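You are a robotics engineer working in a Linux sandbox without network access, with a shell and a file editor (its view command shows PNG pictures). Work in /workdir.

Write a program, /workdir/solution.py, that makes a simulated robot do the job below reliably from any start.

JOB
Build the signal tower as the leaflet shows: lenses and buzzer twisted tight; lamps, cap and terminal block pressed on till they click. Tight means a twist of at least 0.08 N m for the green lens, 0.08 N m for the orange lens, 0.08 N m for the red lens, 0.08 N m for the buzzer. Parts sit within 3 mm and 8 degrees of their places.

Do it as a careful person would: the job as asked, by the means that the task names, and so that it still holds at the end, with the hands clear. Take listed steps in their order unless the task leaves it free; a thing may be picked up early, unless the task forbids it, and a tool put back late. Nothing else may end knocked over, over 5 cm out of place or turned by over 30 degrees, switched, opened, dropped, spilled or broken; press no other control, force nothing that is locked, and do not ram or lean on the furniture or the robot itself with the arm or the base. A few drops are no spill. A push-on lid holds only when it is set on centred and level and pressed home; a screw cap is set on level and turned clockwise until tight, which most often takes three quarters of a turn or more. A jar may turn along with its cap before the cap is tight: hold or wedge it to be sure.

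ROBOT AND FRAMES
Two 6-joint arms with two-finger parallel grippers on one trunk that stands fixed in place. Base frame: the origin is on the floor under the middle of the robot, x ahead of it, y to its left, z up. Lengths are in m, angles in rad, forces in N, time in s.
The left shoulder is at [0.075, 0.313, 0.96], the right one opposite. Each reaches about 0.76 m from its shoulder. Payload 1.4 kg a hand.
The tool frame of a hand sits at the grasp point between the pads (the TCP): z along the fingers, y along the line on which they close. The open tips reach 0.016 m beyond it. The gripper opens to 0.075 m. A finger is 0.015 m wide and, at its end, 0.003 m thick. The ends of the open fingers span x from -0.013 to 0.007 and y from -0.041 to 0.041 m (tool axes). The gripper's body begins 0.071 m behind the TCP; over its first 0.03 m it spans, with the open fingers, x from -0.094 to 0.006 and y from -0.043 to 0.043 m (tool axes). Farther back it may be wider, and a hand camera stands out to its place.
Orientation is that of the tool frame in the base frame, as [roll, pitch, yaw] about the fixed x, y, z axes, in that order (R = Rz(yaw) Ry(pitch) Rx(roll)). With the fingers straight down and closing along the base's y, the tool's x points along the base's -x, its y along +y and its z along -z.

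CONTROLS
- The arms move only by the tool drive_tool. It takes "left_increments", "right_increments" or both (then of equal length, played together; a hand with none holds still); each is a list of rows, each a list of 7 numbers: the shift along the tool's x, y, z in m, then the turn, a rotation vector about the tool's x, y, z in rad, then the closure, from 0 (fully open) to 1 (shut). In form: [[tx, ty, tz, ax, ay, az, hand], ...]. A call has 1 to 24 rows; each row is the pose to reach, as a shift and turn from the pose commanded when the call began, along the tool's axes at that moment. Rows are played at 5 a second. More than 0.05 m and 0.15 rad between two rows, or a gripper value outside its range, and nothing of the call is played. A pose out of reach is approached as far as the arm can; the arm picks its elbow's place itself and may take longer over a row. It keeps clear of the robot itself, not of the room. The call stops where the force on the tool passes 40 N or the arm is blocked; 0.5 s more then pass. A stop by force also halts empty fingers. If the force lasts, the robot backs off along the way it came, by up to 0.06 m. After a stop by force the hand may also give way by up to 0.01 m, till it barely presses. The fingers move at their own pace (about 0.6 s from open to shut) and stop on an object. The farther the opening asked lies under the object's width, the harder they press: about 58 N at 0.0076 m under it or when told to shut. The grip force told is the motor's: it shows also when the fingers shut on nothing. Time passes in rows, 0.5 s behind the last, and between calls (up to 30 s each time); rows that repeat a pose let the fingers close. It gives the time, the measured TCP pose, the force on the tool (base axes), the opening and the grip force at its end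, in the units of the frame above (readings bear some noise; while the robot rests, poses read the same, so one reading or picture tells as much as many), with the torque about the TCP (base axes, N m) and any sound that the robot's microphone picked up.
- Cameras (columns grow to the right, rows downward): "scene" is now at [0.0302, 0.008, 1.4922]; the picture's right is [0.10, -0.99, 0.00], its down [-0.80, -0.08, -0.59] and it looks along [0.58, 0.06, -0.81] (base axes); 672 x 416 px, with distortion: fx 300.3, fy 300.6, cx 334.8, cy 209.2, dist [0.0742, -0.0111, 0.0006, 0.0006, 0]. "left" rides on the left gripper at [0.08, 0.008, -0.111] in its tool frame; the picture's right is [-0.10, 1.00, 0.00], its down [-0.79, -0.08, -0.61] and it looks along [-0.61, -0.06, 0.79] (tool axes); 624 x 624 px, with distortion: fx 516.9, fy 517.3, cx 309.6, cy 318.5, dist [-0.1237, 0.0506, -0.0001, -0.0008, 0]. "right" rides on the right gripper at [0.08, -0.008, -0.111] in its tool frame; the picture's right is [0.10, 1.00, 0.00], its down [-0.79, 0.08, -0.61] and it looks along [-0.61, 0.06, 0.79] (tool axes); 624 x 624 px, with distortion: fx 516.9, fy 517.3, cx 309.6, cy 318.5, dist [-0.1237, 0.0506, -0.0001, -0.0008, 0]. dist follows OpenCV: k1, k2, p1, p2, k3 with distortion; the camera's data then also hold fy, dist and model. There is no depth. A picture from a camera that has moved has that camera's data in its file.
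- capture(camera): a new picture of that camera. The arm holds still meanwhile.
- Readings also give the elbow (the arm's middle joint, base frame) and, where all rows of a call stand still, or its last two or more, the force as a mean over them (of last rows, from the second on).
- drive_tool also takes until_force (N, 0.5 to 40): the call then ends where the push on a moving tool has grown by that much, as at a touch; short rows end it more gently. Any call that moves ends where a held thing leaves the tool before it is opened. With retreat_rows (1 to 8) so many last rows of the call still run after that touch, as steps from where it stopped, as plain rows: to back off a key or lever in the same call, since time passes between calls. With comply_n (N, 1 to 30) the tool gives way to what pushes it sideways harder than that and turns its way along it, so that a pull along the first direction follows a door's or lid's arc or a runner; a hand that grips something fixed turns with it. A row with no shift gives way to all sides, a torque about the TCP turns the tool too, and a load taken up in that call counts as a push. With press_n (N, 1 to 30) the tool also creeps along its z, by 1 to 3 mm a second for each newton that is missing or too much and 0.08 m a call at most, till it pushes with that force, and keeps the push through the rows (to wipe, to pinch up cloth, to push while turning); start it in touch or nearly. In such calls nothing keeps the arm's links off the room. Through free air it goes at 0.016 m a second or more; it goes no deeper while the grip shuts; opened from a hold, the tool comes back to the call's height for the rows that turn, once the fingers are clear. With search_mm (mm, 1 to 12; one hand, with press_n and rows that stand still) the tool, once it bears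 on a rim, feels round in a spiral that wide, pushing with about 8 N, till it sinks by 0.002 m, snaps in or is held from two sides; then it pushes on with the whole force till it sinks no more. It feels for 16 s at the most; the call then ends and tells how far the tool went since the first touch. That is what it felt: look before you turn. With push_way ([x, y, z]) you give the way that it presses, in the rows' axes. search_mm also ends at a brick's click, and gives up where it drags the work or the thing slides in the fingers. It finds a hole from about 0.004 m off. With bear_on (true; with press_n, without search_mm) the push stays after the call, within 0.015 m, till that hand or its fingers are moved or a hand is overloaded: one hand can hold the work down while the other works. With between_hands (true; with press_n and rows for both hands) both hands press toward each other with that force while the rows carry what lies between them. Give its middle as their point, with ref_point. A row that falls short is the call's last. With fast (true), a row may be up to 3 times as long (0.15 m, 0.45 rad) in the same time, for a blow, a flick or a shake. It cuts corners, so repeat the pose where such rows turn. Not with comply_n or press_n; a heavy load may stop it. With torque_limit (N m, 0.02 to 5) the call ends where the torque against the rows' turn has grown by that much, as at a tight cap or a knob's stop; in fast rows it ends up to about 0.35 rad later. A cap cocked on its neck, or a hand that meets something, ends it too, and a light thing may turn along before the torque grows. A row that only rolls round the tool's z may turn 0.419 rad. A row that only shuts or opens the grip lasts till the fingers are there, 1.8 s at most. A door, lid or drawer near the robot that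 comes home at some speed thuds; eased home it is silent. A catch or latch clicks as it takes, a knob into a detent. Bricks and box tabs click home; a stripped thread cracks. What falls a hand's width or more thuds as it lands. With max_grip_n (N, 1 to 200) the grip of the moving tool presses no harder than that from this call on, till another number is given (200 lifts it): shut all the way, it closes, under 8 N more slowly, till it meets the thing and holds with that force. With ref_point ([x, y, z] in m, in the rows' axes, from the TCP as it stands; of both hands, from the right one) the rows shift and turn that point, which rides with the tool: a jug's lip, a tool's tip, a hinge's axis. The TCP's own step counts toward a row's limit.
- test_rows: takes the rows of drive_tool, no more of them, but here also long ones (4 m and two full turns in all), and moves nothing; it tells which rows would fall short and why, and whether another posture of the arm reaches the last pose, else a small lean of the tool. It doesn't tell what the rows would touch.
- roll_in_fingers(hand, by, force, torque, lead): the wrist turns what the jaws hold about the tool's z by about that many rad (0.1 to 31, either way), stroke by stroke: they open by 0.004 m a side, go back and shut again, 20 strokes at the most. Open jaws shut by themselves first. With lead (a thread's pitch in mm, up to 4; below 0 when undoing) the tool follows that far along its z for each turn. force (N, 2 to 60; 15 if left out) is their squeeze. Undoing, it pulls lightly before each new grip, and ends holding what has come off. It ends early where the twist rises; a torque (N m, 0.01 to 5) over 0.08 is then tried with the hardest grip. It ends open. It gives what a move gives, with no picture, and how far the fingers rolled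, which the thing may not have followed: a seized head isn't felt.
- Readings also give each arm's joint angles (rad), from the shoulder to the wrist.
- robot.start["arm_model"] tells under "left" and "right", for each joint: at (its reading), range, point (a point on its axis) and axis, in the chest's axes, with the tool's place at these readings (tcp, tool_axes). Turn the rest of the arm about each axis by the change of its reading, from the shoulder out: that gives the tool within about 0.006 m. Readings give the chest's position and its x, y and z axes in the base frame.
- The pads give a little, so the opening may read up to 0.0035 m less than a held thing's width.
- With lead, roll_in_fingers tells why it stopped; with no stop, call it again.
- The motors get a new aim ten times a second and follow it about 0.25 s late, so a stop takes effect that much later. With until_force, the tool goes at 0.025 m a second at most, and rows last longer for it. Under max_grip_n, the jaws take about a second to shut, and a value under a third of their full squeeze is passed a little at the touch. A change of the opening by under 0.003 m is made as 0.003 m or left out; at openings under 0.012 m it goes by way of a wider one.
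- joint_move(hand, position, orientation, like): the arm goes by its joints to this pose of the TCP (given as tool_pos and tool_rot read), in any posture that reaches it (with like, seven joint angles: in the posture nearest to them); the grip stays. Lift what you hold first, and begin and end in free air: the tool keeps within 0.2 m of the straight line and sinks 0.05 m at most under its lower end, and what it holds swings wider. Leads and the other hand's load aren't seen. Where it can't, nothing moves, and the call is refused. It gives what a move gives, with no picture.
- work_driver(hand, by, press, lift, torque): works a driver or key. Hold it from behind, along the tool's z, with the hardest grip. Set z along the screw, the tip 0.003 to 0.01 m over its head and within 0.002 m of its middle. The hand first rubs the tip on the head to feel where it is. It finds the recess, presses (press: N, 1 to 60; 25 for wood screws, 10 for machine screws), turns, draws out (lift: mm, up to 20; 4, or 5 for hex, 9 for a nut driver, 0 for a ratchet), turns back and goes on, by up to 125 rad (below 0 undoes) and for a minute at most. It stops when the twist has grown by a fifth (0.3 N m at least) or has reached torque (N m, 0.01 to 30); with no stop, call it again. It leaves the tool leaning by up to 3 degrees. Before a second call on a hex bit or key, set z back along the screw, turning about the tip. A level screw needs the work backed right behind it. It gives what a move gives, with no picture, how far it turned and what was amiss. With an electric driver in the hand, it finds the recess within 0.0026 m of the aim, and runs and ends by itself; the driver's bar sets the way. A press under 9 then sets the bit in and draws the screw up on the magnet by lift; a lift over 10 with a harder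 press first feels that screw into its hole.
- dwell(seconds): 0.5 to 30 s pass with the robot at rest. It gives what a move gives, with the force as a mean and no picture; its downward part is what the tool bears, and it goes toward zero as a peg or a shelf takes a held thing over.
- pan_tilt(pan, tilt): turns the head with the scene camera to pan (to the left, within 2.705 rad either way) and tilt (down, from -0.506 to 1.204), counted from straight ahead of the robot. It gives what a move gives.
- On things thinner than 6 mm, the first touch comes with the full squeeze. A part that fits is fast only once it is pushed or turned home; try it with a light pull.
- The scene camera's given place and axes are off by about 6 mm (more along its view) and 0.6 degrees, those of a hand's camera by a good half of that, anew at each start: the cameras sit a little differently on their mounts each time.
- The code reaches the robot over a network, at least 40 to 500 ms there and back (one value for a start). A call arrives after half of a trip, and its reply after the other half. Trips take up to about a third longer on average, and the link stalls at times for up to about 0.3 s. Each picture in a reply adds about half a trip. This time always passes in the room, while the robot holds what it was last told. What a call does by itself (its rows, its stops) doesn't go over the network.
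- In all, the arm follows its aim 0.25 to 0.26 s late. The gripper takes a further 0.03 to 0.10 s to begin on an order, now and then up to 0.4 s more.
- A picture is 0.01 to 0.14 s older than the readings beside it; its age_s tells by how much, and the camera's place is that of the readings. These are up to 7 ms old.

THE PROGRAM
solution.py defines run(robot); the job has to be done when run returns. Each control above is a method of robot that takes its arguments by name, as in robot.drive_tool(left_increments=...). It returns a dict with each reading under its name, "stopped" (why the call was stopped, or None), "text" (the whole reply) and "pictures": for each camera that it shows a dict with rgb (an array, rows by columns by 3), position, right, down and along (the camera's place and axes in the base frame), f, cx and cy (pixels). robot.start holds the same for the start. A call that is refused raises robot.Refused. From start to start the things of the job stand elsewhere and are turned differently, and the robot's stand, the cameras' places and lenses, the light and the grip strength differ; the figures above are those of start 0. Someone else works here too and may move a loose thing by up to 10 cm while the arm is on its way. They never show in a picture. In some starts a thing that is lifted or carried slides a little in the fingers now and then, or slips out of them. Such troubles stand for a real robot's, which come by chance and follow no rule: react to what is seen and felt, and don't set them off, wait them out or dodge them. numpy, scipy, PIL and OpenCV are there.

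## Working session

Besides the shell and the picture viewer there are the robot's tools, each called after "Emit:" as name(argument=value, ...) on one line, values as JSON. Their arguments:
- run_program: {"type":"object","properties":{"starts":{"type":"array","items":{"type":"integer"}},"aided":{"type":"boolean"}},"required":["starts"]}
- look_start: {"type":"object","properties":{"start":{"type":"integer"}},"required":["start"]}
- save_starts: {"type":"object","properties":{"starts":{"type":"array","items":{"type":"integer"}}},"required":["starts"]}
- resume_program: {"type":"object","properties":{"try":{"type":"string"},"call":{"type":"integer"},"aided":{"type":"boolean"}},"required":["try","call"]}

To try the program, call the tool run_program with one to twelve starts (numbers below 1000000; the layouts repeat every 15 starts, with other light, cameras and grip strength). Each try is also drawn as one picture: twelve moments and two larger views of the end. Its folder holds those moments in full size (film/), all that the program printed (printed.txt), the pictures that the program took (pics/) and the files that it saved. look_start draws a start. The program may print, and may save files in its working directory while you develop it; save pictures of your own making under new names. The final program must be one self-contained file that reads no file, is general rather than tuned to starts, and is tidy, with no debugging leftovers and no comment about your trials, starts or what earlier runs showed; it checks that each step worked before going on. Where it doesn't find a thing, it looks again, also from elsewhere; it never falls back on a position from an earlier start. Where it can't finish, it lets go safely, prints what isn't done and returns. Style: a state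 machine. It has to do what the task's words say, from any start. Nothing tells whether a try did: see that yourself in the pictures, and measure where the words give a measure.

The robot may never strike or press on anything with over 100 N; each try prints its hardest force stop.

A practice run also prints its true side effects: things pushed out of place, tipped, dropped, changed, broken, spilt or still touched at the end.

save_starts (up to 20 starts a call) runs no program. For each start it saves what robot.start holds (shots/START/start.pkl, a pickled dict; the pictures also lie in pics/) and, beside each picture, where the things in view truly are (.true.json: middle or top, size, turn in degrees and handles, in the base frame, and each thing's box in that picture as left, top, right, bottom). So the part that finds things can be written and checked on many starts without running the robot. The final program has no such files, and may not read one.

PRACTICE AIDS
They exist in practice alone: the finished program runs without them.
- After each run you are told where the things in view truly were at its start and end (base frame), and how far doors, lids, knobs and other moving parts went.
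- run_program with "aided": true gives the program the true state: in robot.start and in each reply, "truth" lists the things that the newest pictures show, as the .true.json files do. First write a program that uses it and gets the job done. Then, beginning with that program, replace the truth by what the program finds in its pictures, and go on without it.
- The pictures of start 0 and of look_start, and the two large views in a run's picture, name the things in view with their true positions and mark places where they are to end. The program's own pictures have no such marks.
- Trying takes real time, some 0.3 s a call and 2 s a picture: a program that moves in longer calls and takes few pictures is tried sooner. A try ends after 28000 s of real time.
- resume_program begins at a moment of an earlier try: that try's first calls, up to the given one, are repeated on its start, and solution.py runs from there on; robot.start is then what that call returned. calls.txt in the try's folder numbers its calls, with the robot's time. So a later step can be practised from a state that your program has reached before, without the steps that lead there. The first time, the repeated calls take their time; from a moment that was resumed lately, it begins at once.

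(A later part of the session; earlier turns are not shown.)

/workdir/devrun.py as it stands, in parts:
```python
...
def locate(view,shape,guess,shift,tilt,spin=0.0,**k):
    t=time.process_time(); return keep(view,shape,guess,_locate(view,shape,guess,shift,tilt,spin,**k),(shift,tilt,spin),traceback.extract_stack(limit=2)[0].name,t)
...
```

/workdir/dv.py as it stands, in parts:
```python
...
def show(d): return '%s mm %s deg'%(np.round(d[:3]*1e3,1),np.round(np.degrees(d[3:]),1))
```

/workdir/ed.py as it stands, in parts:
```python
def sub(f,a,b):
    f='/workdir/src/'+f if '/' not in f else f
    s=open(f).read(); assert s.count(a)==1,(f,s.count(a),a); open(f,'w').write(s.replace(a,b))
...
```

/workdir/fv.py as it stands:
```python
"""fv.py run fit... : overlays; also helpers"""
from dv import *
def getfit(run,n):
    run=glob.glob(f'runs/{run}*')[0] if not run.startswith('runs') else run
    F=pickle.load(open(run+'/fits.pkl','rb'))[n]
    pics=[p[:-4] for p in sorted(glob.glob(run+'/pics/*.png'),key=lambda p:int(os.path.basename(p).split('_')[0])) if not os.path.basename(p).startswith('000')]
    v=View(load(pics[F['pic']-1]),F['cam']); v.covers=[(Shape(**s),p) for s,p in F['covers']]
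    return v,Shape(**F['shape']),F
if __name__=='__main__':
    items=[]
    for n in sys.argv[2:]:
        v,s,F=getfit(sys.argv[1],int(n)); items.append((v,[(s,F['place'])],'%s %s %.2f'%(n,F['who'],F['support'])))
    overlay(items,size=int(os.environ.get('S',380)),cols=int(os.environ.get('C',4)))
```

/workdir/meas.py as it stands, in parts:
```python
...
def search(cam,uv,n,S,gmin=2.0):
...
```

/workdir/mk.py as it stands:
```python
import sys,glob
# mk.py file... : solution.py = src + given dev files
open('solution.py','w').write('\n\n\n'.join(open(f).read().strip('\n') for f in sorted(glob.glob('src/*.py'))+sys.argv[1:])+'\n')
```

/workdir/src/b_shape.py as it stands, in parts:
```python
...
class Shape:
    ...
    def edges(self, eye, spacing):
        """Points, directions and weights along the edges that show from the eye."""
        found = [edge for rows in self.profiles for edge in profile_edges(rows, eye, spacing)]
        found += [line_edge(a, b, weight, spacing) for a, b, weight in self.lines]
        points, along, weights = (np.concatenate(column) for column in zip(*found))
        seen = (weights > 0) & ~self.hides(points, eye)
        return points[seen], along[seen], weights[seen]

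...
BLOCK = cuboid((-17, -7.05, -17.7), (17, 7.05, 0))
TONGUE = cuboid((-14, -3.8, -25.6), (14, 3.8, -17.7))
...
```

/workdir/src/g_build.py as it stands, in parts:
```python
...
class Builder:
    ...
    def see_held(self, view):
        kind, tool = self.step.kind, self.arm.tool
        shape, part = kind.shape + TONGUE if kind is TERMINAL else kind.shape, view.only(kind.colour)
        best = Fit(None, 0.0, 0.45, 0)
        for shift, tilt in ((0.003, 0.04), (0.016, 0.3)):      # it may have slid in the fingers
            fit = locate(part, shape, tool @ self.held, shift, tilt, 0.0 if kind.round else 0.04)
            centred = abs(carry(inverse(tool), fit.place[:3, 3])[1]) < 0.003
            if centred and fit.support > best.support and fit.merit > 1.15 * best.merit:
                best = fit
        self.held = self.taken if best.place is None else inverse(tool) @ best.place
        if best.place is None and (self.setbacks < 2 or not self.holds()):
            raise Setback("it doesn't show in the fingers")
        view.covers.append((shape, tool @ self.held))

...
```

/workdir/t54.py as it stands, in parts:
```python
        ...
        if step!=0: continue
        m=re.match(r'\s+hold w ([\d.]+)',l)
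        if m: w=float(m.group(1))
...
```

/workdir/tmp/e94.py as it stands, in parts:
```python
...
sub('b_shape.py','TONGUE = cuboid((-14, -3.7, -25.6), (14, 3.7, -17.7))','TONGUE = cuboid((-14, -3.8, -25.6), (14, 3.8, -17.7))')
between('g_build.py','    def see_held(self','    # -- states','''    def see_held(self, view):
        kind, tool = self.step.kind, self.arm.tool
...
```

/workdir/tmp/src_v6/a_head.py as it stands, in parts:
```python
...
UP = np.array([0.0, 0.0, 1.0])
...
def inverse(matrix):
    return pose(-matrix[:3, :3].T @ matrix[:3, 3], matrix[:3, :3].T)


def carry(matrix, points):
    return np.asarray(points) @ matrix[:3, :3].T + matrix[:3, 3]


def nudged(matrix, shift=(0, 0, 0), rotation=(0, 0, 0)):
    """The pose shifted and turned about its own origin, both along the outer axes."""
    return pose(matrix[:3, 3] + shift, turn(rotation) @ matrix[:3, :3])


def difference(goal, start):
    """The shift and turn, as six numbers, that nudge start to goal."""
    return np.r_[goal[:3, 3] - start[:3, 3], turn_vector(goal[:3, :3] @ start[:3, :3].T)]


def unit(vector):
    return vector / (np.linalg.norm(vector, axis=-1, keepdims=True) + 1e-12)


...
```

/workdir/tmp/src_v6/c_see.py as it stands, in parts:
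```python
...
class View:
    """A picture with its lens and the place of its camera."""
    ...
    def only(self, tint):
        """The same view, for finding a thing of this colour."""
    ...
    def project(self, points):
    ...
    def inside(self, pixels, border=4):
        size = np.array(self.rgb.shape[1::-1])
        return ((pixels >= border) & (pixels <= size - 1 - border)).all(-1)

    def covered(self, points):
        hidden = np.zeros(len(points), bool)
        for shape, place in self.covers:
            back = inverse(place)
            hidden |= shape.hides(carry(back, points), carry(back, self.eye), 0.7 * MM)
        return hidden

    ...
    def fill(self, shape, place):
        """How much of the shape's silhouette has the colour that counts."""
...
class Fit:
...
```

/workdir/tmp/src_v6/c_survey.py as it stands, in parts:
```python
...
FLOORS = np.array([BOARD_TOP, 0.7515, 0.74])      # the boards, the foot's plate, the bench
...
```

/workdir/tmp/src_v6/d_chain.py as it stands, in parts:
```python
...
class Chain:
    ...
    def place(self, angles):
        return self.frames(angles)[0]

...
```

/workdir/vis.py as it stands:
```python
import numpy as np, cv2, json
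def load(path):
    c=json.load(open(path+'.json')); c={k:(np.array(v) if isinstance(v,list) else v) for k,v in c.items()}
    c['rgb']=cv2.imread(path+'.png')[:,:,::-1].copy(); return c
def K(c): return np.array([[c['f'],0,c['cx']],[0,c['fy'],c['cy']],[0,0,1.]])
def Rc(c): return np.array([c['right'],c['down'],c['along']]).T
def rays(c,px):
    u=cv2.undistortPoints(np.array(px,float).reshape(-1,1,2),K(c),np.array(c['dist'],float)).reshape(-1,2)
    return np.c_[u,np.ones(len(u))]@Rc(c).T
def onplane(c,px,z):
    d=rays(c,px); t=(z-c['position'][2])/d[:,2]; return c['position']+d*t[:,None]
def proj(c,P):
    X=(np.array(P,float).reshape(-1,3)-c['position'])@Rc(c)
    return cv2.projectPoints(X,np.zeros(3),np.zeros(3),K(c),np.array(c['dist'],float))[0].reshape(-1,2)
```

```bash
cd /workdir && cat src/c_survey.py; sed -n 128,200p runs/035_start121/dev.txt | grep -v "stops so far: [0-9]*'\]" | cut -c1-160; python3 - <<'E'
import pickle,numpy as np
F=pickle.load(open('/workdir/runs/035_start121/fits.pkl','rb'))
for n in range(56,67): print(n,F[n]['who'],F[n]['side'],F[n]['guess'][:3,3].round(4),F[n]['place'][:3,3].round(4))
E
```

```text
# ---------------------------------------------------------------- the parts, and the survey from the head

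BOARD_TOP = 0.76
FLOORS = np.array([BOARD_TOP, 0.7515, 0.74])      # the boards, the foot's plate, the bench


@dataclass(frozen=True, eq=False)
class Kind:
    name: str
    shape: Shape
    top: float         # height of its top where it waits
    spots: tuple       # circles inside it, as (tint, radius, depth) in millimetres
    width: float       # across the fingers
    height: float
    round: bool = True

    @property
    def colour(self):
        """The tint that tells it from its background close up, if one does."""
        return {"line": "black", "pale": None, "plain": None}.get(self.spots[0][0], self.spots[0][0])

    def level_near(self, top, doubt):
        """The likeliest height at which its top has come to rest."""
        if abs(top - self.top) < 0.0045 + doubt:
            return self.top
        return min(FLOORS + self.height, key=lambda level: abs(level - top))


COLOURS = ("green", "orange", "red")
FOOT = Kind("foot", POST, 0.791, (("pale", 10, 0), ("dark", 24, 30)), 0.056, 0.039)
SOCKET = Kind("header", HEADER, 0.7625, (("green", 5, 2), ("green", 7, 8)), 0.036, 0.011, False)
TERMINAL = Kind("terminal block", BLOCK, 0.778, (("green", 5, 2), ("green", 6, 14)), 0.034, 0.026, False)
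JOINT = Kind("joint ring", RING, 0.772, (("line", 26, 2),), 0.056, 0.005)
SOUNDER = Kind("buzzer", BUZZER, 0.792, (("plain", 18, 0), ("grey", 20, 30)), 0.056, 0.032)
LID = Kind("cap", CAP, 0.774, (("pale", 10, 0), ("pale", 22, 2)), 0.056, 0.014)
LAMPS = {c: Kind(c + " lamp", LAMP, 0.797, ((c, 9, 2), (c, 9, 32)), 0.026, 0.037) for c in COLOURS}
LENSES = {c: Kind(c + " lens", LENS, 0.803, ((c, 20, 2), (c, 24, 38)), 0.056, 0.043) for c in COLOURS}


class Survey:
    """Finds the parts in a picture from the head, by their colours and then their outlines."""
    ZOOM = 3
    STEP = 0.005
    GRID = np.stack(np.meshgrid(np.arange(0.24, 0.77, STEP), np.arange(-0.56, 0.72, STEP), [0.0],
                                indexing="ij"), -1)[:, :, 0]

    def __init__(self, picture, misses):
        self.misses = misses      # (name, position) where a closer look didn't find the thing
        rgb = cv2.resize(np.asarray(picture["rgb"]), None, fx=self.ZOOM, fy=self.ZOOM, interpolation=cv2.INTER_CUBIC)
        self.view = View({**picture, "rgb": rgb})
        self.view.focal *= self.ZOOM
        self.view.centre = (self.view.centre + 0.5) * self.ZOOM - 0.5
        table = self.view.sample(self.view.project(self.GRID[15:-15, 40:-40] + UP * 0.75)).reshape(-1, 3)
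        strength = np.ptp(table, axis=1) / (table.max(1) + 1)
        colours = self.view.image / np.median(table[strength <= np.median(strength)], axis=0)
        self.tints = {name: values.astype(np.float32) for name, values in tints(colours).items()}
        light = colours[..., 0]
        around = cv2.morphologyEx(light, cv2.MORPH_CLOSE, np.ones((6 * self.ZOOM + 1,) * 2, np.uint8))
        self.tints["line"] = ramp(light / (around + 0.02), 0.9, 0.5)

    def share(self, tint, radius, height):
        """For each grid point: how much of a level circle round it shows the tint."""
        layer = self.view.sample(self.view.project(self.GRID + UP * height), self.tints[tint])
        circle = ramp(np.abs(np.hypot(*np.mgrid[-11:12, -11:12]) - radius / self.STEP), 1.0, 0.0)
        return cv2.filter2D(layer, -1, circle / circle.sum())

    def spot(self, kind, allowed, on_board=True):
        """Likely places of the kind among the allowed grid points, as (merit, pose), best first."""
        likeness = allowed * np.prod([self.share(tint, radius * MM, kind.top - depth * MM)
                                      for tint, radius, depth in kind.spots], axis=0).clip(0) ** (1 / len(kind.spots))
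        if on_board:
            likeness *= 0.4 + 0.6 * ramp(self.share("wood", 0.045, BOARD_TOP), 0.05, 0.3)
        left, found = likeness.copy(), []
        while left.max() > 0.12 and len(found) < 60:
            point = self.GRID.reshape(-1, 3)[left.argmax()]
            left[self.distance_to(point) < 0.02] = 0
            score, place = 0.4, pose(point + UP * kind.top)
            if kind.width > 0.05:
                _, place = max(sweep(self.view, kind.shape, place, 4, np.zeros(5), [4, 0, 0, 0, 0]),
                               key=lambda item: item[0], default=(0.0, place))
                score = refine(self.view, kind.shape, place, place, [0.004] * 3 + [0.01] * 3, (4, 2, 1.5)).merit
                ray = place[:3, 3] - self.view.eye
                place[:3, 3] = self.view.eye + ray * (kind.top - self.view.eye[2]) / ray[2]
            found.append((score * likeness.flat[self.distance_to(place[:3, 3]).argmin()], place))
        chosen = []
        for merit, place in sorted(found, key=lambda item: -item[0] * self.credit(kind, item[1])):
            if merit > 0.03 and all(np.linalg.norm((place - other)[:2, 3]) > 0.035 for _, other in chosen):
                chosen.append((merit, place))
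        return chosen

    def credit(self, kind, place):
        return 0.25 ** sum(name == kind.name and np.linalg.norm(position[:2] - place[:2, 3]) < 0.03
                           for name, position in self.misses)

    def rule_out(self, shape, place):
        """Wipes a thing that is accounted for from the picture."""
        points = shape.edges(carry(inverse(place), self.view.eye), 3 * MM)[0]
        hull = cv2.convexHull(self.view.project(carry(place, points)).astype(np.int32))
        for values in self.tints.values():
            cv2.fillPoly(values, [hull], 0)
            cv2.polylines(values, [hull], True, 0, 3 * self.ZOOM)

    def distance_to(self, point):
        return np.linalg.norm(self.GRID[..., :2] - point[:2], axis=-1)
  fit 50 see_held [-0.6 0.1 -1.7|0.1 0.6 -0.0] sup 0.86 sc 0.57 n 548 0.7s
  fit 51 see_tower [0.4 0.4 1.3|0.1 0.3 -0.0] sup 0.75 sc 0.50 n 638 1.2s
  settle 1 [-1.1 0.5 0.9|0.0 0.3 0.2] trim [0.0 0.0 0.0]
## line_up 3 green lens call 133 foot [528.1 89.7]
  settle 4 [-0.5 0.0 -0.7|0.0 0.3 0.0] trim [1.4 1.1 -0.8]
  fit 52 see_held [-0.1 0.1 0.1|-0.0 0.0 0.0] sup 0.88 sc 0.60 n 536 0.3s
  fit 53 see_held [-0.1 0.1 0.1|-0.0 0.0 0.0] sup 0.88 sc 0.60 n 536 0.5s
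  fit 54 see_tower [-1.2 0.2 0.7|-0.1 -0.3 0.0] sup 0.79 sc 0.52 n 512 0.6s
    line_up [0.7 -0.1 8.2|0.0 0.4 0.1] F [-2.5, 0.3, -0.1] Tz 0.03 w 0.0549 28
## seat 3 green lens call 138 foot [527.2 90.0]
    seat [0.7 -0.2 1.4|-0.1 0.2 -0.0] F [-1.7, 1.3, 3.8] Tz 0 w 0.0549 28.5
## twist 3 green lens call 140 foot [527.2 90.0]
    stroke [0.2 -1.0 -2.5|-0.1 -0.0 -22.4] F [-0.5, 0.9, 2.0] Tz 0.05 w 0.0552 11.8
    stroke [0.4 -0.9 -0.6|0.2 -0.1 -22.7] F [-1.2, 0.7, 1.4] Tz 0.08 w 0.0555 6.3
    stroke [0.5 -0.9 -0.4|0.1 -0.1 -22.5] F [-2.0, 0.4, 2.0] Tz 0.04 w 0.0552 8.6
    stroke [0.6 -0.6 -0.5|-0.5 0.1 -20.7] F [-7.0, 1.5, 1.7] Tz 0.44 w 0.0552 10.9
    stroke [-1.0 0.4 -2.5|-0.2 0.2 -8.1] F [-1.2, -0.3, -0.6] Tz 0.24 w 0.0555 9
    stroke [0.6 -1.2 -0.0|0.1 -0.1 -8.3] F [-1.6, 1.1, -0.8] Tz 0.23 w 0.0555 9.7
## release 3 green lens call 171 foot [527.2 90.0]
## check 3 green lens call 174 foot [527.2 90.0]
  fit 55 check [1.1 -0.2 0.6|-0.3 0.4 0.0] sup 0.95 sc 0.67 n 462 0.3s
## choose 4 joint ring call 175 foot [527.2 90.0]
  plan right 0.75 0.272 0.696 part [363.8 -215.3 772.0] 0
## approach 4 joint ring call 175 foot [527.2 90.0]
  fit 56 see_part [4.5 2.9 1.9|-0.2 0.0 0.0] sup 0.87 sc 0.65 n 317 0.4s
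  fit 57 approach [-0.5 -0.1 -0.1|0.0 -0.2 -63.1] sup 0.87 sc 0.69 n 163 0.9s
  fit 58 see_part [-7.4 0.4 4.2|-0.5 0.5 -0.0] sup 0.91 sc 0.67 n 365 0.4s
  XX approach 4 joint ring Setback("it isn't where it was")
## recover 4 joint ring call 186 foot [527.2 90.0]
## survey 4 joint ring call 188 foot [527.2 90.0]
  scene pic 38
## choose 4 joint ring call 190 foot [529.6 91.5]
  plan right 0.75 0.279 0.695 part [365.2 -212.7 772.0] 0
## approach 4 joint ring call 190 foot [529.6 91.5]
  fit 59 see_part [2.6 0.3 0.9|-0.1 -0.1 -0.0] sup 0.85 sc 0.65 n 305 0.5s
  fit 60 approach [-0.4 0.0 -0.1|-0.3 -0.1 -63.0] sup 0.85 sc 0.65 n 168 0.9s
  fit 61 see_part [-7.2 0.3 4.6|-0.5 0.5 -0.0] sup 0.91 sc 0.67 n 382 0.3s
  XX approach 4 joint ring Setback("it isn't where it was")
## recover 4 joint ring call 199 foot [529.6 91.5]
## survey 4 joint ring call 201 foot [529.6 91.5]
  scene pic 41
## choose 4 joint ring call 203 foot [532.1 93.2]
  plan right 0.75 0.272 0.695 part [365.0 -215.0 772.0] 0
## approach 4 joint ring call 203 foot [532.1 93.2]
  fit 62 see_part [2.5 3.1 0.6|-0.1 -0.1 0.0] sup 0.85 sc 0.66 n 327 0.6s
  fit 63 approach [-0.7 -0.1 -0.0|-0.2 -0.3 -63.1] sup 0.88 sc 0.65 n 163 1.3s
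  fit 64 see_part [-6.3 0.5 4.4|-0.5 0.5 -0.0] sup 0.90 sc 0.67 n 383 0.3s
  plan left 0.6 -1.1 -0.413 part [365.7 -211.2 774.5] -1.09
## take 4 joint ring call 212 foot [532.1 93.2]
  fit 65 see_part [-1.7 -0.6 -0.1|0.0 0.6 -0.0] sup 0.92 sc 0.64 n 424 0.4s
  settle 2 [0.6 -0.1 0.4|-0.1 -0.1 -0.1] trim [-1.5 0.3 -3.5]
   hold w 55.2 tip-part (heading frame) [-2.8 0.1 -10.0] pitch 0.6 take-yaw -0.319
    take [-167.7 -302.9 -28.5|0.2 0.2 -39.5] F [0.6, 0.3, -1.7] Tz 0.04 w 0.0552 12.8
## bring 4 joint ring call 220 foot [532.1 93.2]
  fit 66 see_held [0.5 -0.2 -0.4|-0.1 0.5 -0.0] sup 0.92 sc 0.77 n 394 0.2s
  fit 67 see_held [0.6 -0.2 -0.4|-0.1 0.5 -0.0] sup 0.92 sc 0.77 n 393 0.3s
  fit 68 see_tower [-2.3 -2.8 -0.1|0.2 0.3 -0.0] sup 0.81 sc 0.57 n 847 1.4s
  settle 1 [0.6 1.1 2.4|-0.3 0.0 0.3] trim [0.0 0.0 0.0]
## line_up 4 joint ring call 224 foot [530.4 90.8]
  settle 3 [-0.0 0.1 -0.3|-0.2 0.1 0.2] trim [-0.2 -1.0 -2.4]
  fit 69 see_held [-0.2 0.1 0.1|0.0 0.1 -0.0] sup 0.90 sc 0.65 n 417 0.2s
  fit 70 see_held [-0.2 0.1 0.1|0.0 0.1 -0.0] sup 0.89 sc 0.65 n 417 0.3s
  fit 71 see_tower [0.3 -0.6 -0.4|0.3 0.3 -0.0] sup 0.78 sc 0.55 n 823 0.6s
  settle 5 [-0.7 -0.1 -2.1|-0.1 0.1 0.0] trim [0.7 1.1 1.5]
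  fit 72 see_held [-0.1 0.1 0.0|0.0 0.1 -0.0] sup 0.92 sc 0.68 n 395 0.2s
  fit 73 see_held [-0.1 0.1 0.1|0.0 0.1 -0.0] sup 0.91 sc 0.68 n 406 0.3s
  fit 74 see_tower [-0.2 -0.3 0.1|0.2 0.1 0.0] sup 0.79 sc 0.56 n 865 0.6s
    line_up [-0.6 0.3 11.9|-0.1 0.1 0.1] F [6.6, -2.9, -0.6] Tz -0.02 w 0.0546 10.3
## seat 4 joint ring call 234 foot [530.6 90.1]
    seat [-1.3 1.3 6.7|-0.0 0.5 0.1] F [-0.1, 0.3, 1.0] Tz 0.05 w 0.0546 10.7
## release 4 joint ring call 236 foot [530.6 90.1]
## check 4 joint ring call 239 foot [530.6 90.1]
  fit 75 check [0.2 0.4 0.7|0.1 0.1 0.0] sup 0.80 sc 0.59 n 1062 0.6s
56 see_part right [ 0.3638 -0.2153  0.772 ] [ 0.3683 -0.2124  0.7739]
57 approach right [ 0.3683 -0.2124  0.7739] [ 0.3678 -0.2124  0.7738]
58 see_part left [ 0.3678 -0.2125  0.7728] [ 0.3604 -0.212   0.777 ]
59 see_part right [ 0.3652 -0.2127  0.772 ] [ 0.3678 -0.2124  0.7729]
60 approach right [ 0.3678 -0.2124  0.7729] [ 0.3674 -0.2123  0.7728]
61 see_part left [ 0.3676 -0.2124  0.7725] [ 0.3604 -0.2121  0.7771]
62 see_part right [ 0.365 -0.215  0.772] [ 0.3675 -0.2119  0.7726]
63 approach right [ 0.3675 -0.2119  0.7726] [ 0.3669 -0.212   0.7725]
64 see_part left [ 0.3673 -0.212   0.7724] [ 0.361  -0.2115  0.7768]
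65 see_part left [ 0.3657 -0.2112  0.7745] [ 0.364  -0.2119  0.7744]
66 see_held left [0.5319 0.0924 0.8538] [0.5324 0.0923 0.8534]
```

```bash
cd /workdir && cat > t56.py <<'E'
import glob,re,pickle
from dv import *
for d in sorted(glob.glob('runs/0[23]*')):
    if not os.path.exists(d+'/fits.pkl'): continue
    F=pickle.load(open(d+'/fits.pkl','rb'))
    for a,b in zip(F,F[1:]):
        if a['who']==b['who']=='see_held' and a['pic']==b['pic'] and b['step']>0:
            mer=lambda f:f['score']*(.5+f['support'])
            if b['support']>a['support'] and mer(b)>1.15*mer(a):
                tool=b['covers'][0][1]; dd=difference(b['place'],b['guess'])
                print(d[5:],b['n'],'step',b['step'],'near %.2f wide %.2f'%(a['support'],b['support']),'tool frame',show(np.r_[tool[:3,:3].T@dd[:3],tool[:3,:3].T@dd[3:]]),'dz %.1f'%(dd[2]*1e3))
E
python3 t56.py
```

```text
023_start46 133 step 10 near 0.32 wide 0.83 tool frame [ 4.8  1.1 10.9] mm [-0.1  8.7  0.1] deg dz -11.1
023_start50 136 step 11 near 0.40 wide 0.79 tool frame [ 4.  -0.4  5.8] mm [ 0.1 -4.  -0.1] deg dz -7.0
023_start55 90 step 6 near 0.07 wide 0.78 tool frame [ 6.8 -0.4 17.9] mm [-0.6 -0.7  0.2] deg dz -19.1
024_start58 37 step 1 near 0.74 wide 0.89 tool frame [ 2.5 -0.3  4.2] mm [-0.   0.6  0. ] deg dz -4.9
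024_start58 59 step 3 near 0.46 wide 0.87 tool frame [ 9.1  0.6 17.7] mm [ 0.3 -0.  -0.2] deg dz -19.9
027_start63 35 step 1 near 0.42 wide 0.88 tool frame [-0.4 -6.9  0.1] mm [ 0.8  0.1 -0.6] deg dz 0.3
028_start79 131 step 9 near 0.40 wide 0.79 tool frame [ 7.1 -0.1  3.8] mm [-0.2 -2.9  0.1] deg dz -6.3
028_start80 133 step 10 near 0.73 wide 0.80 tool frame [2.4 0.6 5.1] mm [-0.1 -3.2  0. ] deg dz -5.6
028_start82 56 step 3 near 0.42 wide 0.87 tool frame [ 7.6 -0.2 13.9] mm [-0.5  0.2  0.3] deg dz -15.9
029_start74 85 step 6 near 0.55 wide 0.86 tool frame [ 3.4 -0.2  6. ] mm [ 0.1 -1.5 -0. ] deg dz -6.8
031_start86 149 step 11 near 0.58 wide 0.89 tool frame [3.1 0.  3.8] mm [ 0.2  1.9 -0.2] deg dz -4.8
032_start91 55 step 3 near 0.38 wide 0.92 tool frame [ 7.8 -0.7 17.7] mm [-0.3 -0.1  0.1] deg dz -19.3
033_start102 119 step 9 near 0.48 wide 0.86 tool frame [ 8.6  0.  10.7] mm [-0.4  0.   0.3] deg dz -13.7
033_start104 150 step 12 near 0.44 wide 0.96 tool frame [4.4 0.1 4.1] mm [-0.1  3.7  0.1] deg dz -6.0
033_start105 86 step 6 near 0.50 wide 0.91 tool frame [ 2.3 -0.1  6.1] mm [ 0.2  0.2 -0.1] deg dz -6.5
033_start106 85 step 6 near 0.12 wide 0.89 tool frame [ 5.3 -0.  14.5] mm [-0.5 -0.2  0.2] deg dz -15.4
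033_start98 113 step 9 near 0.43 wide 0.87 tool frame [ 4.4  0.1 13.9] mm [ 0.7  0.3 -0.3] deg dz -14.5
034_start109 47 step 3 near 0.48 wide 0.85 tool frame [3.4 0.5 6. ] mm [ 0.1 -1.2 -0. ] deg dz -6.8
034_start115 116 step 9 near 0.47 wide 0.91 tool frame [ 6.7 -0.   6.6] mm [ 0.1 -4.6 -0. ] deg dz -8.5
034_start117 61 step 4 near 0.53 wide 0.90 tool frame [ 3.2 -0.4  5.1] mm [ 0.   0.5 -0. ] deg dz -6.1
035_start120 61 step 4 near 0.51 wide 0.79 tool frame [ 2.4 -0.   4.9] mm [-0.2  1.   0.1] deg dz -5.4
035_start121 89 step 6 near 0.47 wide 0.90 tool frame [ 1.5 -0.7  5.5] mm [-0. -1.  0.] deg dz -5.7
035_start121 109 step 7 near 0.49 wide 0.84 tool frame [ 3.  -0.4  3.8] mm [-0.   1.6  0. ] deg dz -4.8
035_start131 107 step 8 near 0.47 wide 0.77 tool frame [2.8 0.6 4.4] mm [ 0.3  0.8 -0.2] deg dz -5.2
035_start131 116 step 9 near 0.44 wide 0.79 tool frame [3.6 0.5 3.8] mm [ 0.1 -1.2 -0.1] deg dz -5.1
```

```bash
cd /workdir && cat > t57.py <<'E'
from fv import *
import re
old=View.outline
def outline(self, shape, place, spacing):
    points, along, weights = shape.edges(carry(inverse(place), self.eye), spacing)
    world = carry(place, points)
    pixels = self.project(world)
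    tangent = unit(self.project(carry(place, points + 1e-4 * along)) - pixels)
    seen = self.inside(pixels) & ~self.covered(world)
    side = np.linalg.norm(np.cross(along, unit(points - carry(inverse(place), self.eye))), axis=1)
    return points[seen], pixels[seen], (tangent[:, ::-1] * [1, -1])[seen], (weights*side)[seen]
mer=lambda f:f.merit
for d in sorted(glob.glob('runs/03[345]*')+glob.glob('runs/02[89]*')):
    if not os.path.exists(d+'/fits.pkl'): continue
    m=re.search(r'hold w ([\d.]+)',open(d+'/dev.txt').read())
    if not m or float(m.group(1))>20 or d.endswith('110'): continue
    F=pickle.load(open(d+'/fits.pkl','rb')); fs=[f for f in F if f['who']=='see_held' and f['step']==0]
    truth=inverse(fs[0]['covers'][0][1])@fs[0]['guess']; seen=set()
    for f in fs:
        if f['pic'] in seen or len(seen)>=3 and not d.endswith('124'): continue
        seen.add(f['pic']); v,s,_=getfit(d,f['n']); v.covers=v.covers[:1]; tool=v.covers[0][1]
        g=f['guess'] if f['n'] in (31,37) and d.endswith('124') else tool@truth
        part=v.only('green'); line='%s %d '%(d[5:],f['n'])
        for o in (old,outline):
            View.outline=o
            a=locate(part,BLOCK+TONGUE,g,0.003,0.04,0.04); b=locate(part,BLOCK+TONGUE,g,0.016,0.3,0.04)
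            dd=difference(b.place,a.place)
            line+='| near %.2f/%.2f fill %.2f wide %.2f/%.2f %.1fmm %.1fdeg '%(a.support,a.merit,part.fill(BLOCK+TONGUE,a.place),b.support,b.merit,np.linalg.norm(dd[:3])*1e3,np.degrees(np.linalg.norm(dd[3:])))
        print(line,flush=True)
E
python3 t57.py
```

```text
033_start100 13 | near 0.88/0.81 fill 0.98 wide 0.89/0.82 0.1mm 0.1deg | near 0.90/0.84 fill 0.98 wide 0.90/0.85 0.2mm 0.2deg 
033_start100 16 | near 0.91/0.66 fill 0.98 wide 0.67/0.51 18.8mm 20.4deg | near 0.92/0.69 fill 0.98 wide 0.88/0.64 0.9mm 1.8deg 
033_start103 13 | near 0.90/0.95 fill 0.99 wide 0.89/0.94 0.2mm 0.1deg | near 0.92/0.92 fill 0.99 wide 0.91/0.92 0.1mm 0.1deg 
033_start103 16 | near 0.94/0.95 fill 0.99 wide 0.94/0.95 0.2mm 0.1deg | near 0.95/0.95 fill 0.99 wide 0.95/0.95 0.3mm 0.1deg 
033_start103 19 | near 0.93/0.95 fill 0.99 wide 0.91/0.92 0.2mm 0.1deg | near 0.96/0.95 fill 0.99 wide 0.93/0.92 0.3mm 0.2deg 
033_start104 13 | near 0.83/0.60 fill 0.89 wide 0.84/0.61 0.1mm 0.1deg | near 0.85/0.62 fill 0.89 wide 0.85/0.62 0.1mm 0.1deg 
033_start104 16 | near 0.88/0.52 fill 0.91 wide 0.67/0.49 17.6mm 18.3deg | near 0.89/0.53 fill 0.90 wide 0.92/0.55 0.2mm 0.2deg 
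033_start104 19 | near 0.90/0.53 fill 0.89 wide 0.91/0.54 0.2mm 0.1deg | near 0.91/0.54 fill 0.89 wide 0.92/0.55 0.2mm 0.1deg 
033_start105 13 | near 0.81/0.74 fill 0.97 wide 0.78/0.75 5.3mm 9.5deg | near 0.82/0.75 fill 0.97 wide 0.84/0.78 0.4mm 0.2deg 
033_start105 16 | near 0.89/0.75 fill 0.97 wide 0.87/0.74 0.5mm 0.3deg | near 0.87/0.70 fill 0.97 wide 0.90/0.73 0.3mm 0.3deg 
033_start105 19 | near 0.88/0.76 fill 0.96 wide 0.89/0.77 0.3mm 0.2deg | near 0.88/0.74 fill 0.96 wide 0.90/0.75 0.2mm 0.2deg 
033_start96 13 | near 0.91/0.79 fill 0.96 wide 0.89/0.78 0.4mm 0.1deg | near 0.91/0.79 fill 0.96 wide 0.88/0.78 0.5mm 0.2deg 
033_start96 16 | near 0.82/0.65 fill 0.95 wide 0.82/0.65 0.5mm 1.2deg | near 0.86/0.70 fill 0.95 wide 0.82/0.68 0.8mm 0.4deg 
033_start96 19 | near 0.85/0.69 fill 0.96 wide 0.84/0.69 1.5mm 0.2deg | near 0.88/0.73 fill 0.96 wide 0.85/0.72 1.2mm 0.5deg 
034_start108 13 | near 0.87/0.76 fill 0.93 wide 0.87/0.77 2.2mm 3.5deg | near 0.90/0.75 fill 0.94 wide 0.89/0.71 8.9mm 19.1deg 
034_start108 16 | near 0.88/0.70 fill 0.93 wide 0.89/0.71 0.4mm 0.0deg | near 0.89/0.67 fill 0.92 wide 0.88/0.67 0.2mm 0.1deg 
034_start108 19 | near 0.85/0.69 fill 0.93 wide 0.86/0.80 6.3mm 11.7deg | near 0.87/0.66 fill 0.92 wide 0.82/0.72 6.3mm 11.6deg 
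034_start109 13 | near 0.77/0.63 fill 0.91 wide 0.83/0.84 6.4mm 11.5deg | near 0.90/0.74 fill 0.92 wide 0.84/0.82 7.1mm 11.6deg 
034_start109 16 | near 0.85/0.73 fill 0.93 wide 0.79/0.74 6.0mm 11.4deg | near 0.84/0.69 fill 0.94 wide 0.82/0.78 6.9mm 11.5deg 
034_start111 13 | near 0.84/0.68 fill 0.92 wide 0.85/0.69 0.2mm 0.2deg | near 0.88/0.72 fill 0.92 wide 0.88/0.72 0.2mm 0.1deg 
034_start111 16 | near 0.82/0.62 fill 0.92 wide 0.85/0.67 1.4mm 0.4deg | near 0.86/0.68 fill 0.92 wide 0.85/0.68 0.7mm 0.1deg 
034_start111 19 | near 0.85/0.67 fill 0.92 wide 0.84/0.64 3.8mm 3.8deg | near 0.85/0.67 fill 0.92 wide 0.72/0.63 8.3mm 18.4deg 
034_start115 13 | near 0.94/0.89 fill 0.99 wide 0.93/0.89 0.0mm 0.1deg | near 0.94/0.91 fill 0.99 wide 0.94/0.91 0.1mm 0.2deg 
034_start115 16 | near 0.95/0.71 fill 0.98 wide 0.96/0.71 0.2mm 0.2deg | near 0.94/0.71 fill 0.99 wide 0.96/0.73 0.2mm 0.2deg 
034_start118 13 | near 0.87/0.84 fill 0.99 wide 0.86/0.85 0.3mm 0.1deg | near 0.91/0.86 fill 0.99 wide 0.91/0.86 0.3mm 0.1deg 
034_start118 16 | near 0.93/0.92 fill 0.99 wide 0.92/0.91 0.1mm 0.1deg | near 0.93/0.90 fill 0.99 wide 0.93/0.91 0.0mm 0.0deg 
034_start119 13 | near 0.95/0.78 fill 0.91 wide 0.93/0.77 0.2mm 0.1deg | near 0.96/0.78 fill 0.91 wide 0.94/0.77 0.2mm 0.1deg 
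034_start119 16 | near 0.93/0.71 fill 0.91 wide 0.93/0.70 0.1mm 0.1deg | near 0.95/0.72 fill 0.91 wide 0.94/0.72 0.1mm 0.1deg 
035_start120 13 | near 0.82/0.79 fill 0.97 wide 0.90/0.84 0.9mm 0.4deg | near 0.83/0.77 fill 0.97 wide 0.94/0.88 1.6mm 0.8deg 
035_start120 16 | near 0.81/0.67 fill 0.95 wide 0.83/0.69 0.8mm 0.2deg | near 0.88/0.73 fill 0.95 wide 0.78/0.63 5.8mm 16.6deg 
035_start120 19 | near 0.84/0.71 fill 0.96 wide 0.82/0.69 0.8mm 0.2deg | near 0.91/0.75 fill 0.96 wide 0.86/0.69 5.8mm 16.7deg 
035_start123 13 | near 0.88/0.72 fill 0.91 wide 0.84/0.78 6.7mm 12.6deg | near 0.91/0.74 fill 0.91 wide 0.88/0.75 6.5mm 12.6deg 
035_start123 16 | near 0.85/0.66 fill 0.92 wide 0.80/0.71 6.8mm 13.0deg | near 0.84/0.64 fill 0.91 wide 0.82/0.67 5.7mm 13.0deg 
035_start123 19 | near 0.85/0.67 fill 0.92 wide 0.80/0.72 6.6mm 13.0deg | near 0.81/0.62 fill 0.91 wide 0.86/0.65 0.3mm 0.4deg 
035_start124 13 | near 0.80/0.52 fill 0.86 wide 0.82/0.65 5.7mm 10.6deg | near 0.84/0.57 fill 0.86 wide 0.85/0.67 6.1mm 10.5deg 
035_start124 16 | near 0.90/0.75 fill 0.97 wide 0.86/0.74 1.1mm 0.3deg | near 0.90/0.76 fill 0.97 wide 0.90/0.78 1.0mm 0.3deg 
035_start124 19 | near 0.82/0.67 fill 0.96 wide 0.84/0.69 1.1mm 0.2deg | near 0.85/0.71 fill 0.96 wide 0.88/0.76 0.8mm 0.2deg 
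035_start124 22 | near 0.81/0.69 fill 0.96 wide 0.84/0.73 1.0mm 0.2deg | near 0.84/0.73 fill 0.96 wide 0.86/0.75 0.7mm 0.2deg 
035_start124 25 | near 0.80/0.67 fill 0.96 wide 0.81/0.69 1.1mm 0.2deg | near 0.81/0.68 fill 0.97 wide 0.85/0.77 7.4mm 12.8deg 
035_start124 31 | near 0.66/0.42 fill 0.87 wide 0.82/0.77 6.8mm 12.3deg | near 0.69/0.44 fill 0.86 wide 0.73/0.47 0.6mm 0.1deg 
035_start124 37 | near 0.62/0.35 fill 0.87 wide 0.71/0.61 9.6mm 10.5deg | near 0.70/0.40 fill 0.87 wide 0.74/0.52 3.5mm 8.5deg 
035_start124 44 | near 0.59/0.30 fill 0.86 wide 0.83/0.73 1.4mm 13.2deg | near 0.60/0.29 fill 0.87 wide 0.93/0.88 3.7mm 13.5deg 
035_start125 13 | near 0.90/0.84 fill 0.98 wide 0.91/0.85 0.5mm 0.1deg | near 0.90/0.85 fill 0.98 wide 0.92/0.87 0.5mm 0.2deg 
035_start125 16 | near 0.88/0.73 fill 0.98 wide 0.89/0.75 0.5mm 0.2deg | near 0.90/0.76 fill 0.98 wide 0.91/0.78 0.5mm 0.1deg 
035_start125 19 | near 0.84/0.68 fill 0.98 wide 0.85/0.68 0.6mm 0.2deg | near 0.87/0.69 fill 0.97 wide 0.85/0.71 1.3mm 1.9deg 
035_start126 13 | near 0.82/0.71 fill 0.94 wide 0.87/0.75 0.7mm 0.2deg | near 0.87/0.74 fill 0.94 wide 0.91/0.79 0.8mm 0.3deg 
035_start126 16 | near 0.87/0.68 fill 0.93 wide 0.85/0.68 0.6mm 0.1deg | near 0.83/0.64 fill 0.93 wide 0.91/0.70 1.7mm 0.3deg 
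035_start130 13 | near 0.86/0.76 fill 0.98 wide 0.87/0.77 0.1mm 0.1deg | near 0.87/0.78 fill 0.98 wide 0.87/0.79 1.5mm 2.3deg 
035_start130 16 | near 0.87/0.67 fill 0.99 wide 0.85/0.66 0.7mm 0.4deg | near 0.92/0.70 fill 0.99 wide 0.86/0.67 0.8mm 0.4deg 
035_start130 19 | near 0.88/0.66 fill 0.99 wide 0.85/0.64 0.9mm 0.4deg | near 0.90/0.68 fill 0.99 wide 0.87/0.67 0.8mm 0.5deg 
035_start131 13 | near 0.93/0.78 fill 0.95 wide 0.91/0.78 0.7mm 0.2deg | near 0.92/0.74 fill 0.95 wide 0.89/0.71 0.7mm 1.0deg 
035_start131 16 | near 0.87/0.61 fill 0.95 wide 0.56/0.38 8.4mm 4.5deg | near 0.87/0.61 fill 0.96 wide 0.87/0.59 1.9mm 1.1deg 
035_start131 19 | near 0.90/0.66 fill 0.94 wide 0.61/0.41 8.7mm 4.4deg | near 0.87/0.60 fill 0.94 wide 0.89/0.62 0.7mm 0.7deg 
```

```bash
cd /workdir && cat > t58.py <<'E'
from fv import *
import re
rng=np.random.default_rng(0)
def held(part,shape,tool,g,wide):
    best = Fit(None, 0.0, 0.45, 0)
    for shift, tilt in ((0.003, 0.04), (0.016, wide)):
        fit = locate(part, shape, g, shift, tilt, 0.04)
        centred = abs(carry(inverse(tool), fit.place[:3, 3])[1]) < 0.003
        if centred and fit.support > best.support and fit.merit > 1.15 * best.merit: best = fit
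    return best
import collections
bad=collections.Counter(); n=0
for d in sorted(glob.glob('runs/03[345]*')):
    if not os.path.exists(d+'/fits.pkl'): continue
    m=re.search(r'hold w ([\d.]+)',open(d+'/dev.txt').read())
    if not m or d.endswith('110'): continue
    F=pickle.load(open(d+'/fits.pkl','rb')); fs=[f for f in F if f['who']=='see_held' and f['step']==0]
    truth=inverse(fs[0]['covers'][0][1])@fs[0]['guess']; seen=set()
    for f in fs:
        if f['pic'] in seen or len(seen)>=2 and not d.endswith('124') or f['n']>40: continue
        seen.add(f['pic']); v,s,_=getfit(d,f['n']); v.covers=v.covers[:1]; tool=v.covers[0][1]
        g=f['guess'] if f['n'] in (31,37) and d.endswith('124') else tool@truth
        part=v.only('green'); line='%s w%s %d '%(d[5:],m.group(1),f['n']); S=BLOCK+TONGUE
        ref=locate(part,S,g,0.003,0.04,0.04).place; n+=1; any_=False
        for wide in (0.3,0.06):
            for k,(up,tl) in enumerate(((0,0),(0.006,0.04),(0.012,-0.02))):
                b=held(part,S,tool,nudged(g,UP*up,tool[:3,1]*tl),wide)
                if b.place is None: r='none'; bad[wide,k]+=1; any_=True
                else:
                    dd=difference(b.place,ref); e=(np.linalg.norm(dd[:3])*1e3,np.degrees(np.linalg.norm(dd[3:]))); r='%.1f/%.1f'%e
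                    if e[0]>3 or e[1]>5: bad[wide,k]+=1; any_=True
                line+=' '+r
            line+=' |'
        if any_: print(line,flush=True)
print(n,bad)
E
python3 t58.py
```

```text
033_start100 w13 16  0.0/0.0 1.7/2.3 6.7/2.0 | 0.0/0.0 0.6/1.6 6.0/1.7 |
033_start101 w33 13  0.0/0.0 4.2/12.2 0.0/0.4 | 0.0/0.0 0.0/0.4 0.1/0.2 |
033_start104 w13 16  0.0/0.0 0.3/0.1 3.7/13.6 | 0.0/0.0 0.4/0.2 5.3/1.7 |
033_start105 w12.9 13  0.0/0.0 5.1/9.5 0.2/0.1 | 0.0/0.0 0.5/1.0 0.1/0.1 |
033_start96 w12.9 13  0.0/0.0 5.1/14.0 0.8/2.0 | 0.0/0.0 3.9/3.5 0.9/2.0 |
033_start96 w12.9 16  0.0/0.0 2.0/1.2 10.6/13.0 | 0.0/0.0 1.0/0.4 1.2/0.7 |
033_start98 w33 16  0.0/0.0 0.2/0.5 5.1/31.5 | 0.0/0.0 0.3/0.6 0.0/0.1 |
034_start108 w13 13  0.0/0.0 0.7/0.3 5.2/9.7 | 0.0/0.0 0.7/0.3 0.1/0.1 |
034_start108 w13 16  0.0/0.0 5.5/9.7 5.5/9.7 | 0.0/0.0 3.2/5.4 1.4/1.4 |
034_start109 w12.9 13  6.4/11.5 6.4/11.5 6.3/11.5 | 0.0/0.0 6.5/11.3 2.6/3.0 |
034_start111 w13.2 13  0.0/0.0 6.3/14.3 0.3/0.1 | 0.0/0.0 5.4/6.0 0.4/0.2 |
035_start120 w12.9 13  0.0/0.0 2.1/7.3 1.5/1.2 | 0.0/0.0 0.5/2.8 1.4/1.1 |
035_start121 w33.2 16  0.0/0.0 0.1/0.5 3.7/19.6 | 0.0/0.0 0.1/0.5 0.0/0.2 |
035_start124 w13.2 13  5.7/10.6 6.6/12.7 4.9/9.4 | 0.0/0.0 6.9/12.4 2.2/3.5 |
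035_start124 w13.2 16  0.0/0.0 1.1/0.3 4.5/8.2 | 0.0/0.0 1.2/0.3 2.0/1.3 |
035_start124 w13.2 19  0.0/0.0 6.5/12.6 6.2/12.7 | 0.0/0.0 1.1/0.2 1.0/0.2 |
035_start124 w13.2 25  0.0/0.0 1.1/0.3 3.0/6.3 | 0.0/0.0 1.1/0.3 2.0/3.6 |
035_start124 w13.2 31  6.8/12.3 6.7/12.3 1.7/1.5 | 0.0/0.0 7.0/11.7 1.7/1.6 |
035_start124 w13.2 37  9.6/10.5 4.2/10.5 11.5/9.2 | 3.9/2.6 4.4/10.2 2.4/3.9 |
035_start126 w13.1 16  0.0/0.0 0.9/0.1 2.4/6.3 | 0.0/0.0 1.2/0.3 0.7/0.1 |
035_start130 w12.9 16  0.0/0.0 0.9/0.3 5.2/20.2 | 0.0/0.0 0.9/0.3 0.7/0.6 |
035_start131 w13.1 16  0.0/0.0 8.0/4.2 none | 0.0/0.0 4.8/2.8 1.1/2.9 |
75 Counter({(0.3, 2): 16, (0.3, 1): 12, (0.06, 1): 8, (0.3, 0): 4, (0.06, 2): 2, (0.06, 0): 1})
```

```bash
cd /workdir && cp -r src tmp/src_v7 && cat > tmp/e95.py <<'E'
from ed import sub, between
sub('g_build.py','''        for shift, tilt in ((0.003, 0.04), (0.016, 0.3)):      # it may have slid in the fingers
''','''        for shift, tilt in ((0.003, 0.04), (0.016, 0.3 if kind.round else 0.06)):      # it may have slid in the fingers
''')
sub('c_survey.py','''        return min(FLOORS + self.height, key=lambda level: abs(level - top))''','''        return min((self.top, *(FLOORS + self.height)), key=lambda level: abs(level - top))''')
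E
PYTHONPATH=. python3 tmp/e95.py && python3 mk.py devrun.py && python3 -c "import solution" && awk 'length>120' src/*.py
```

```text
(no output)
```

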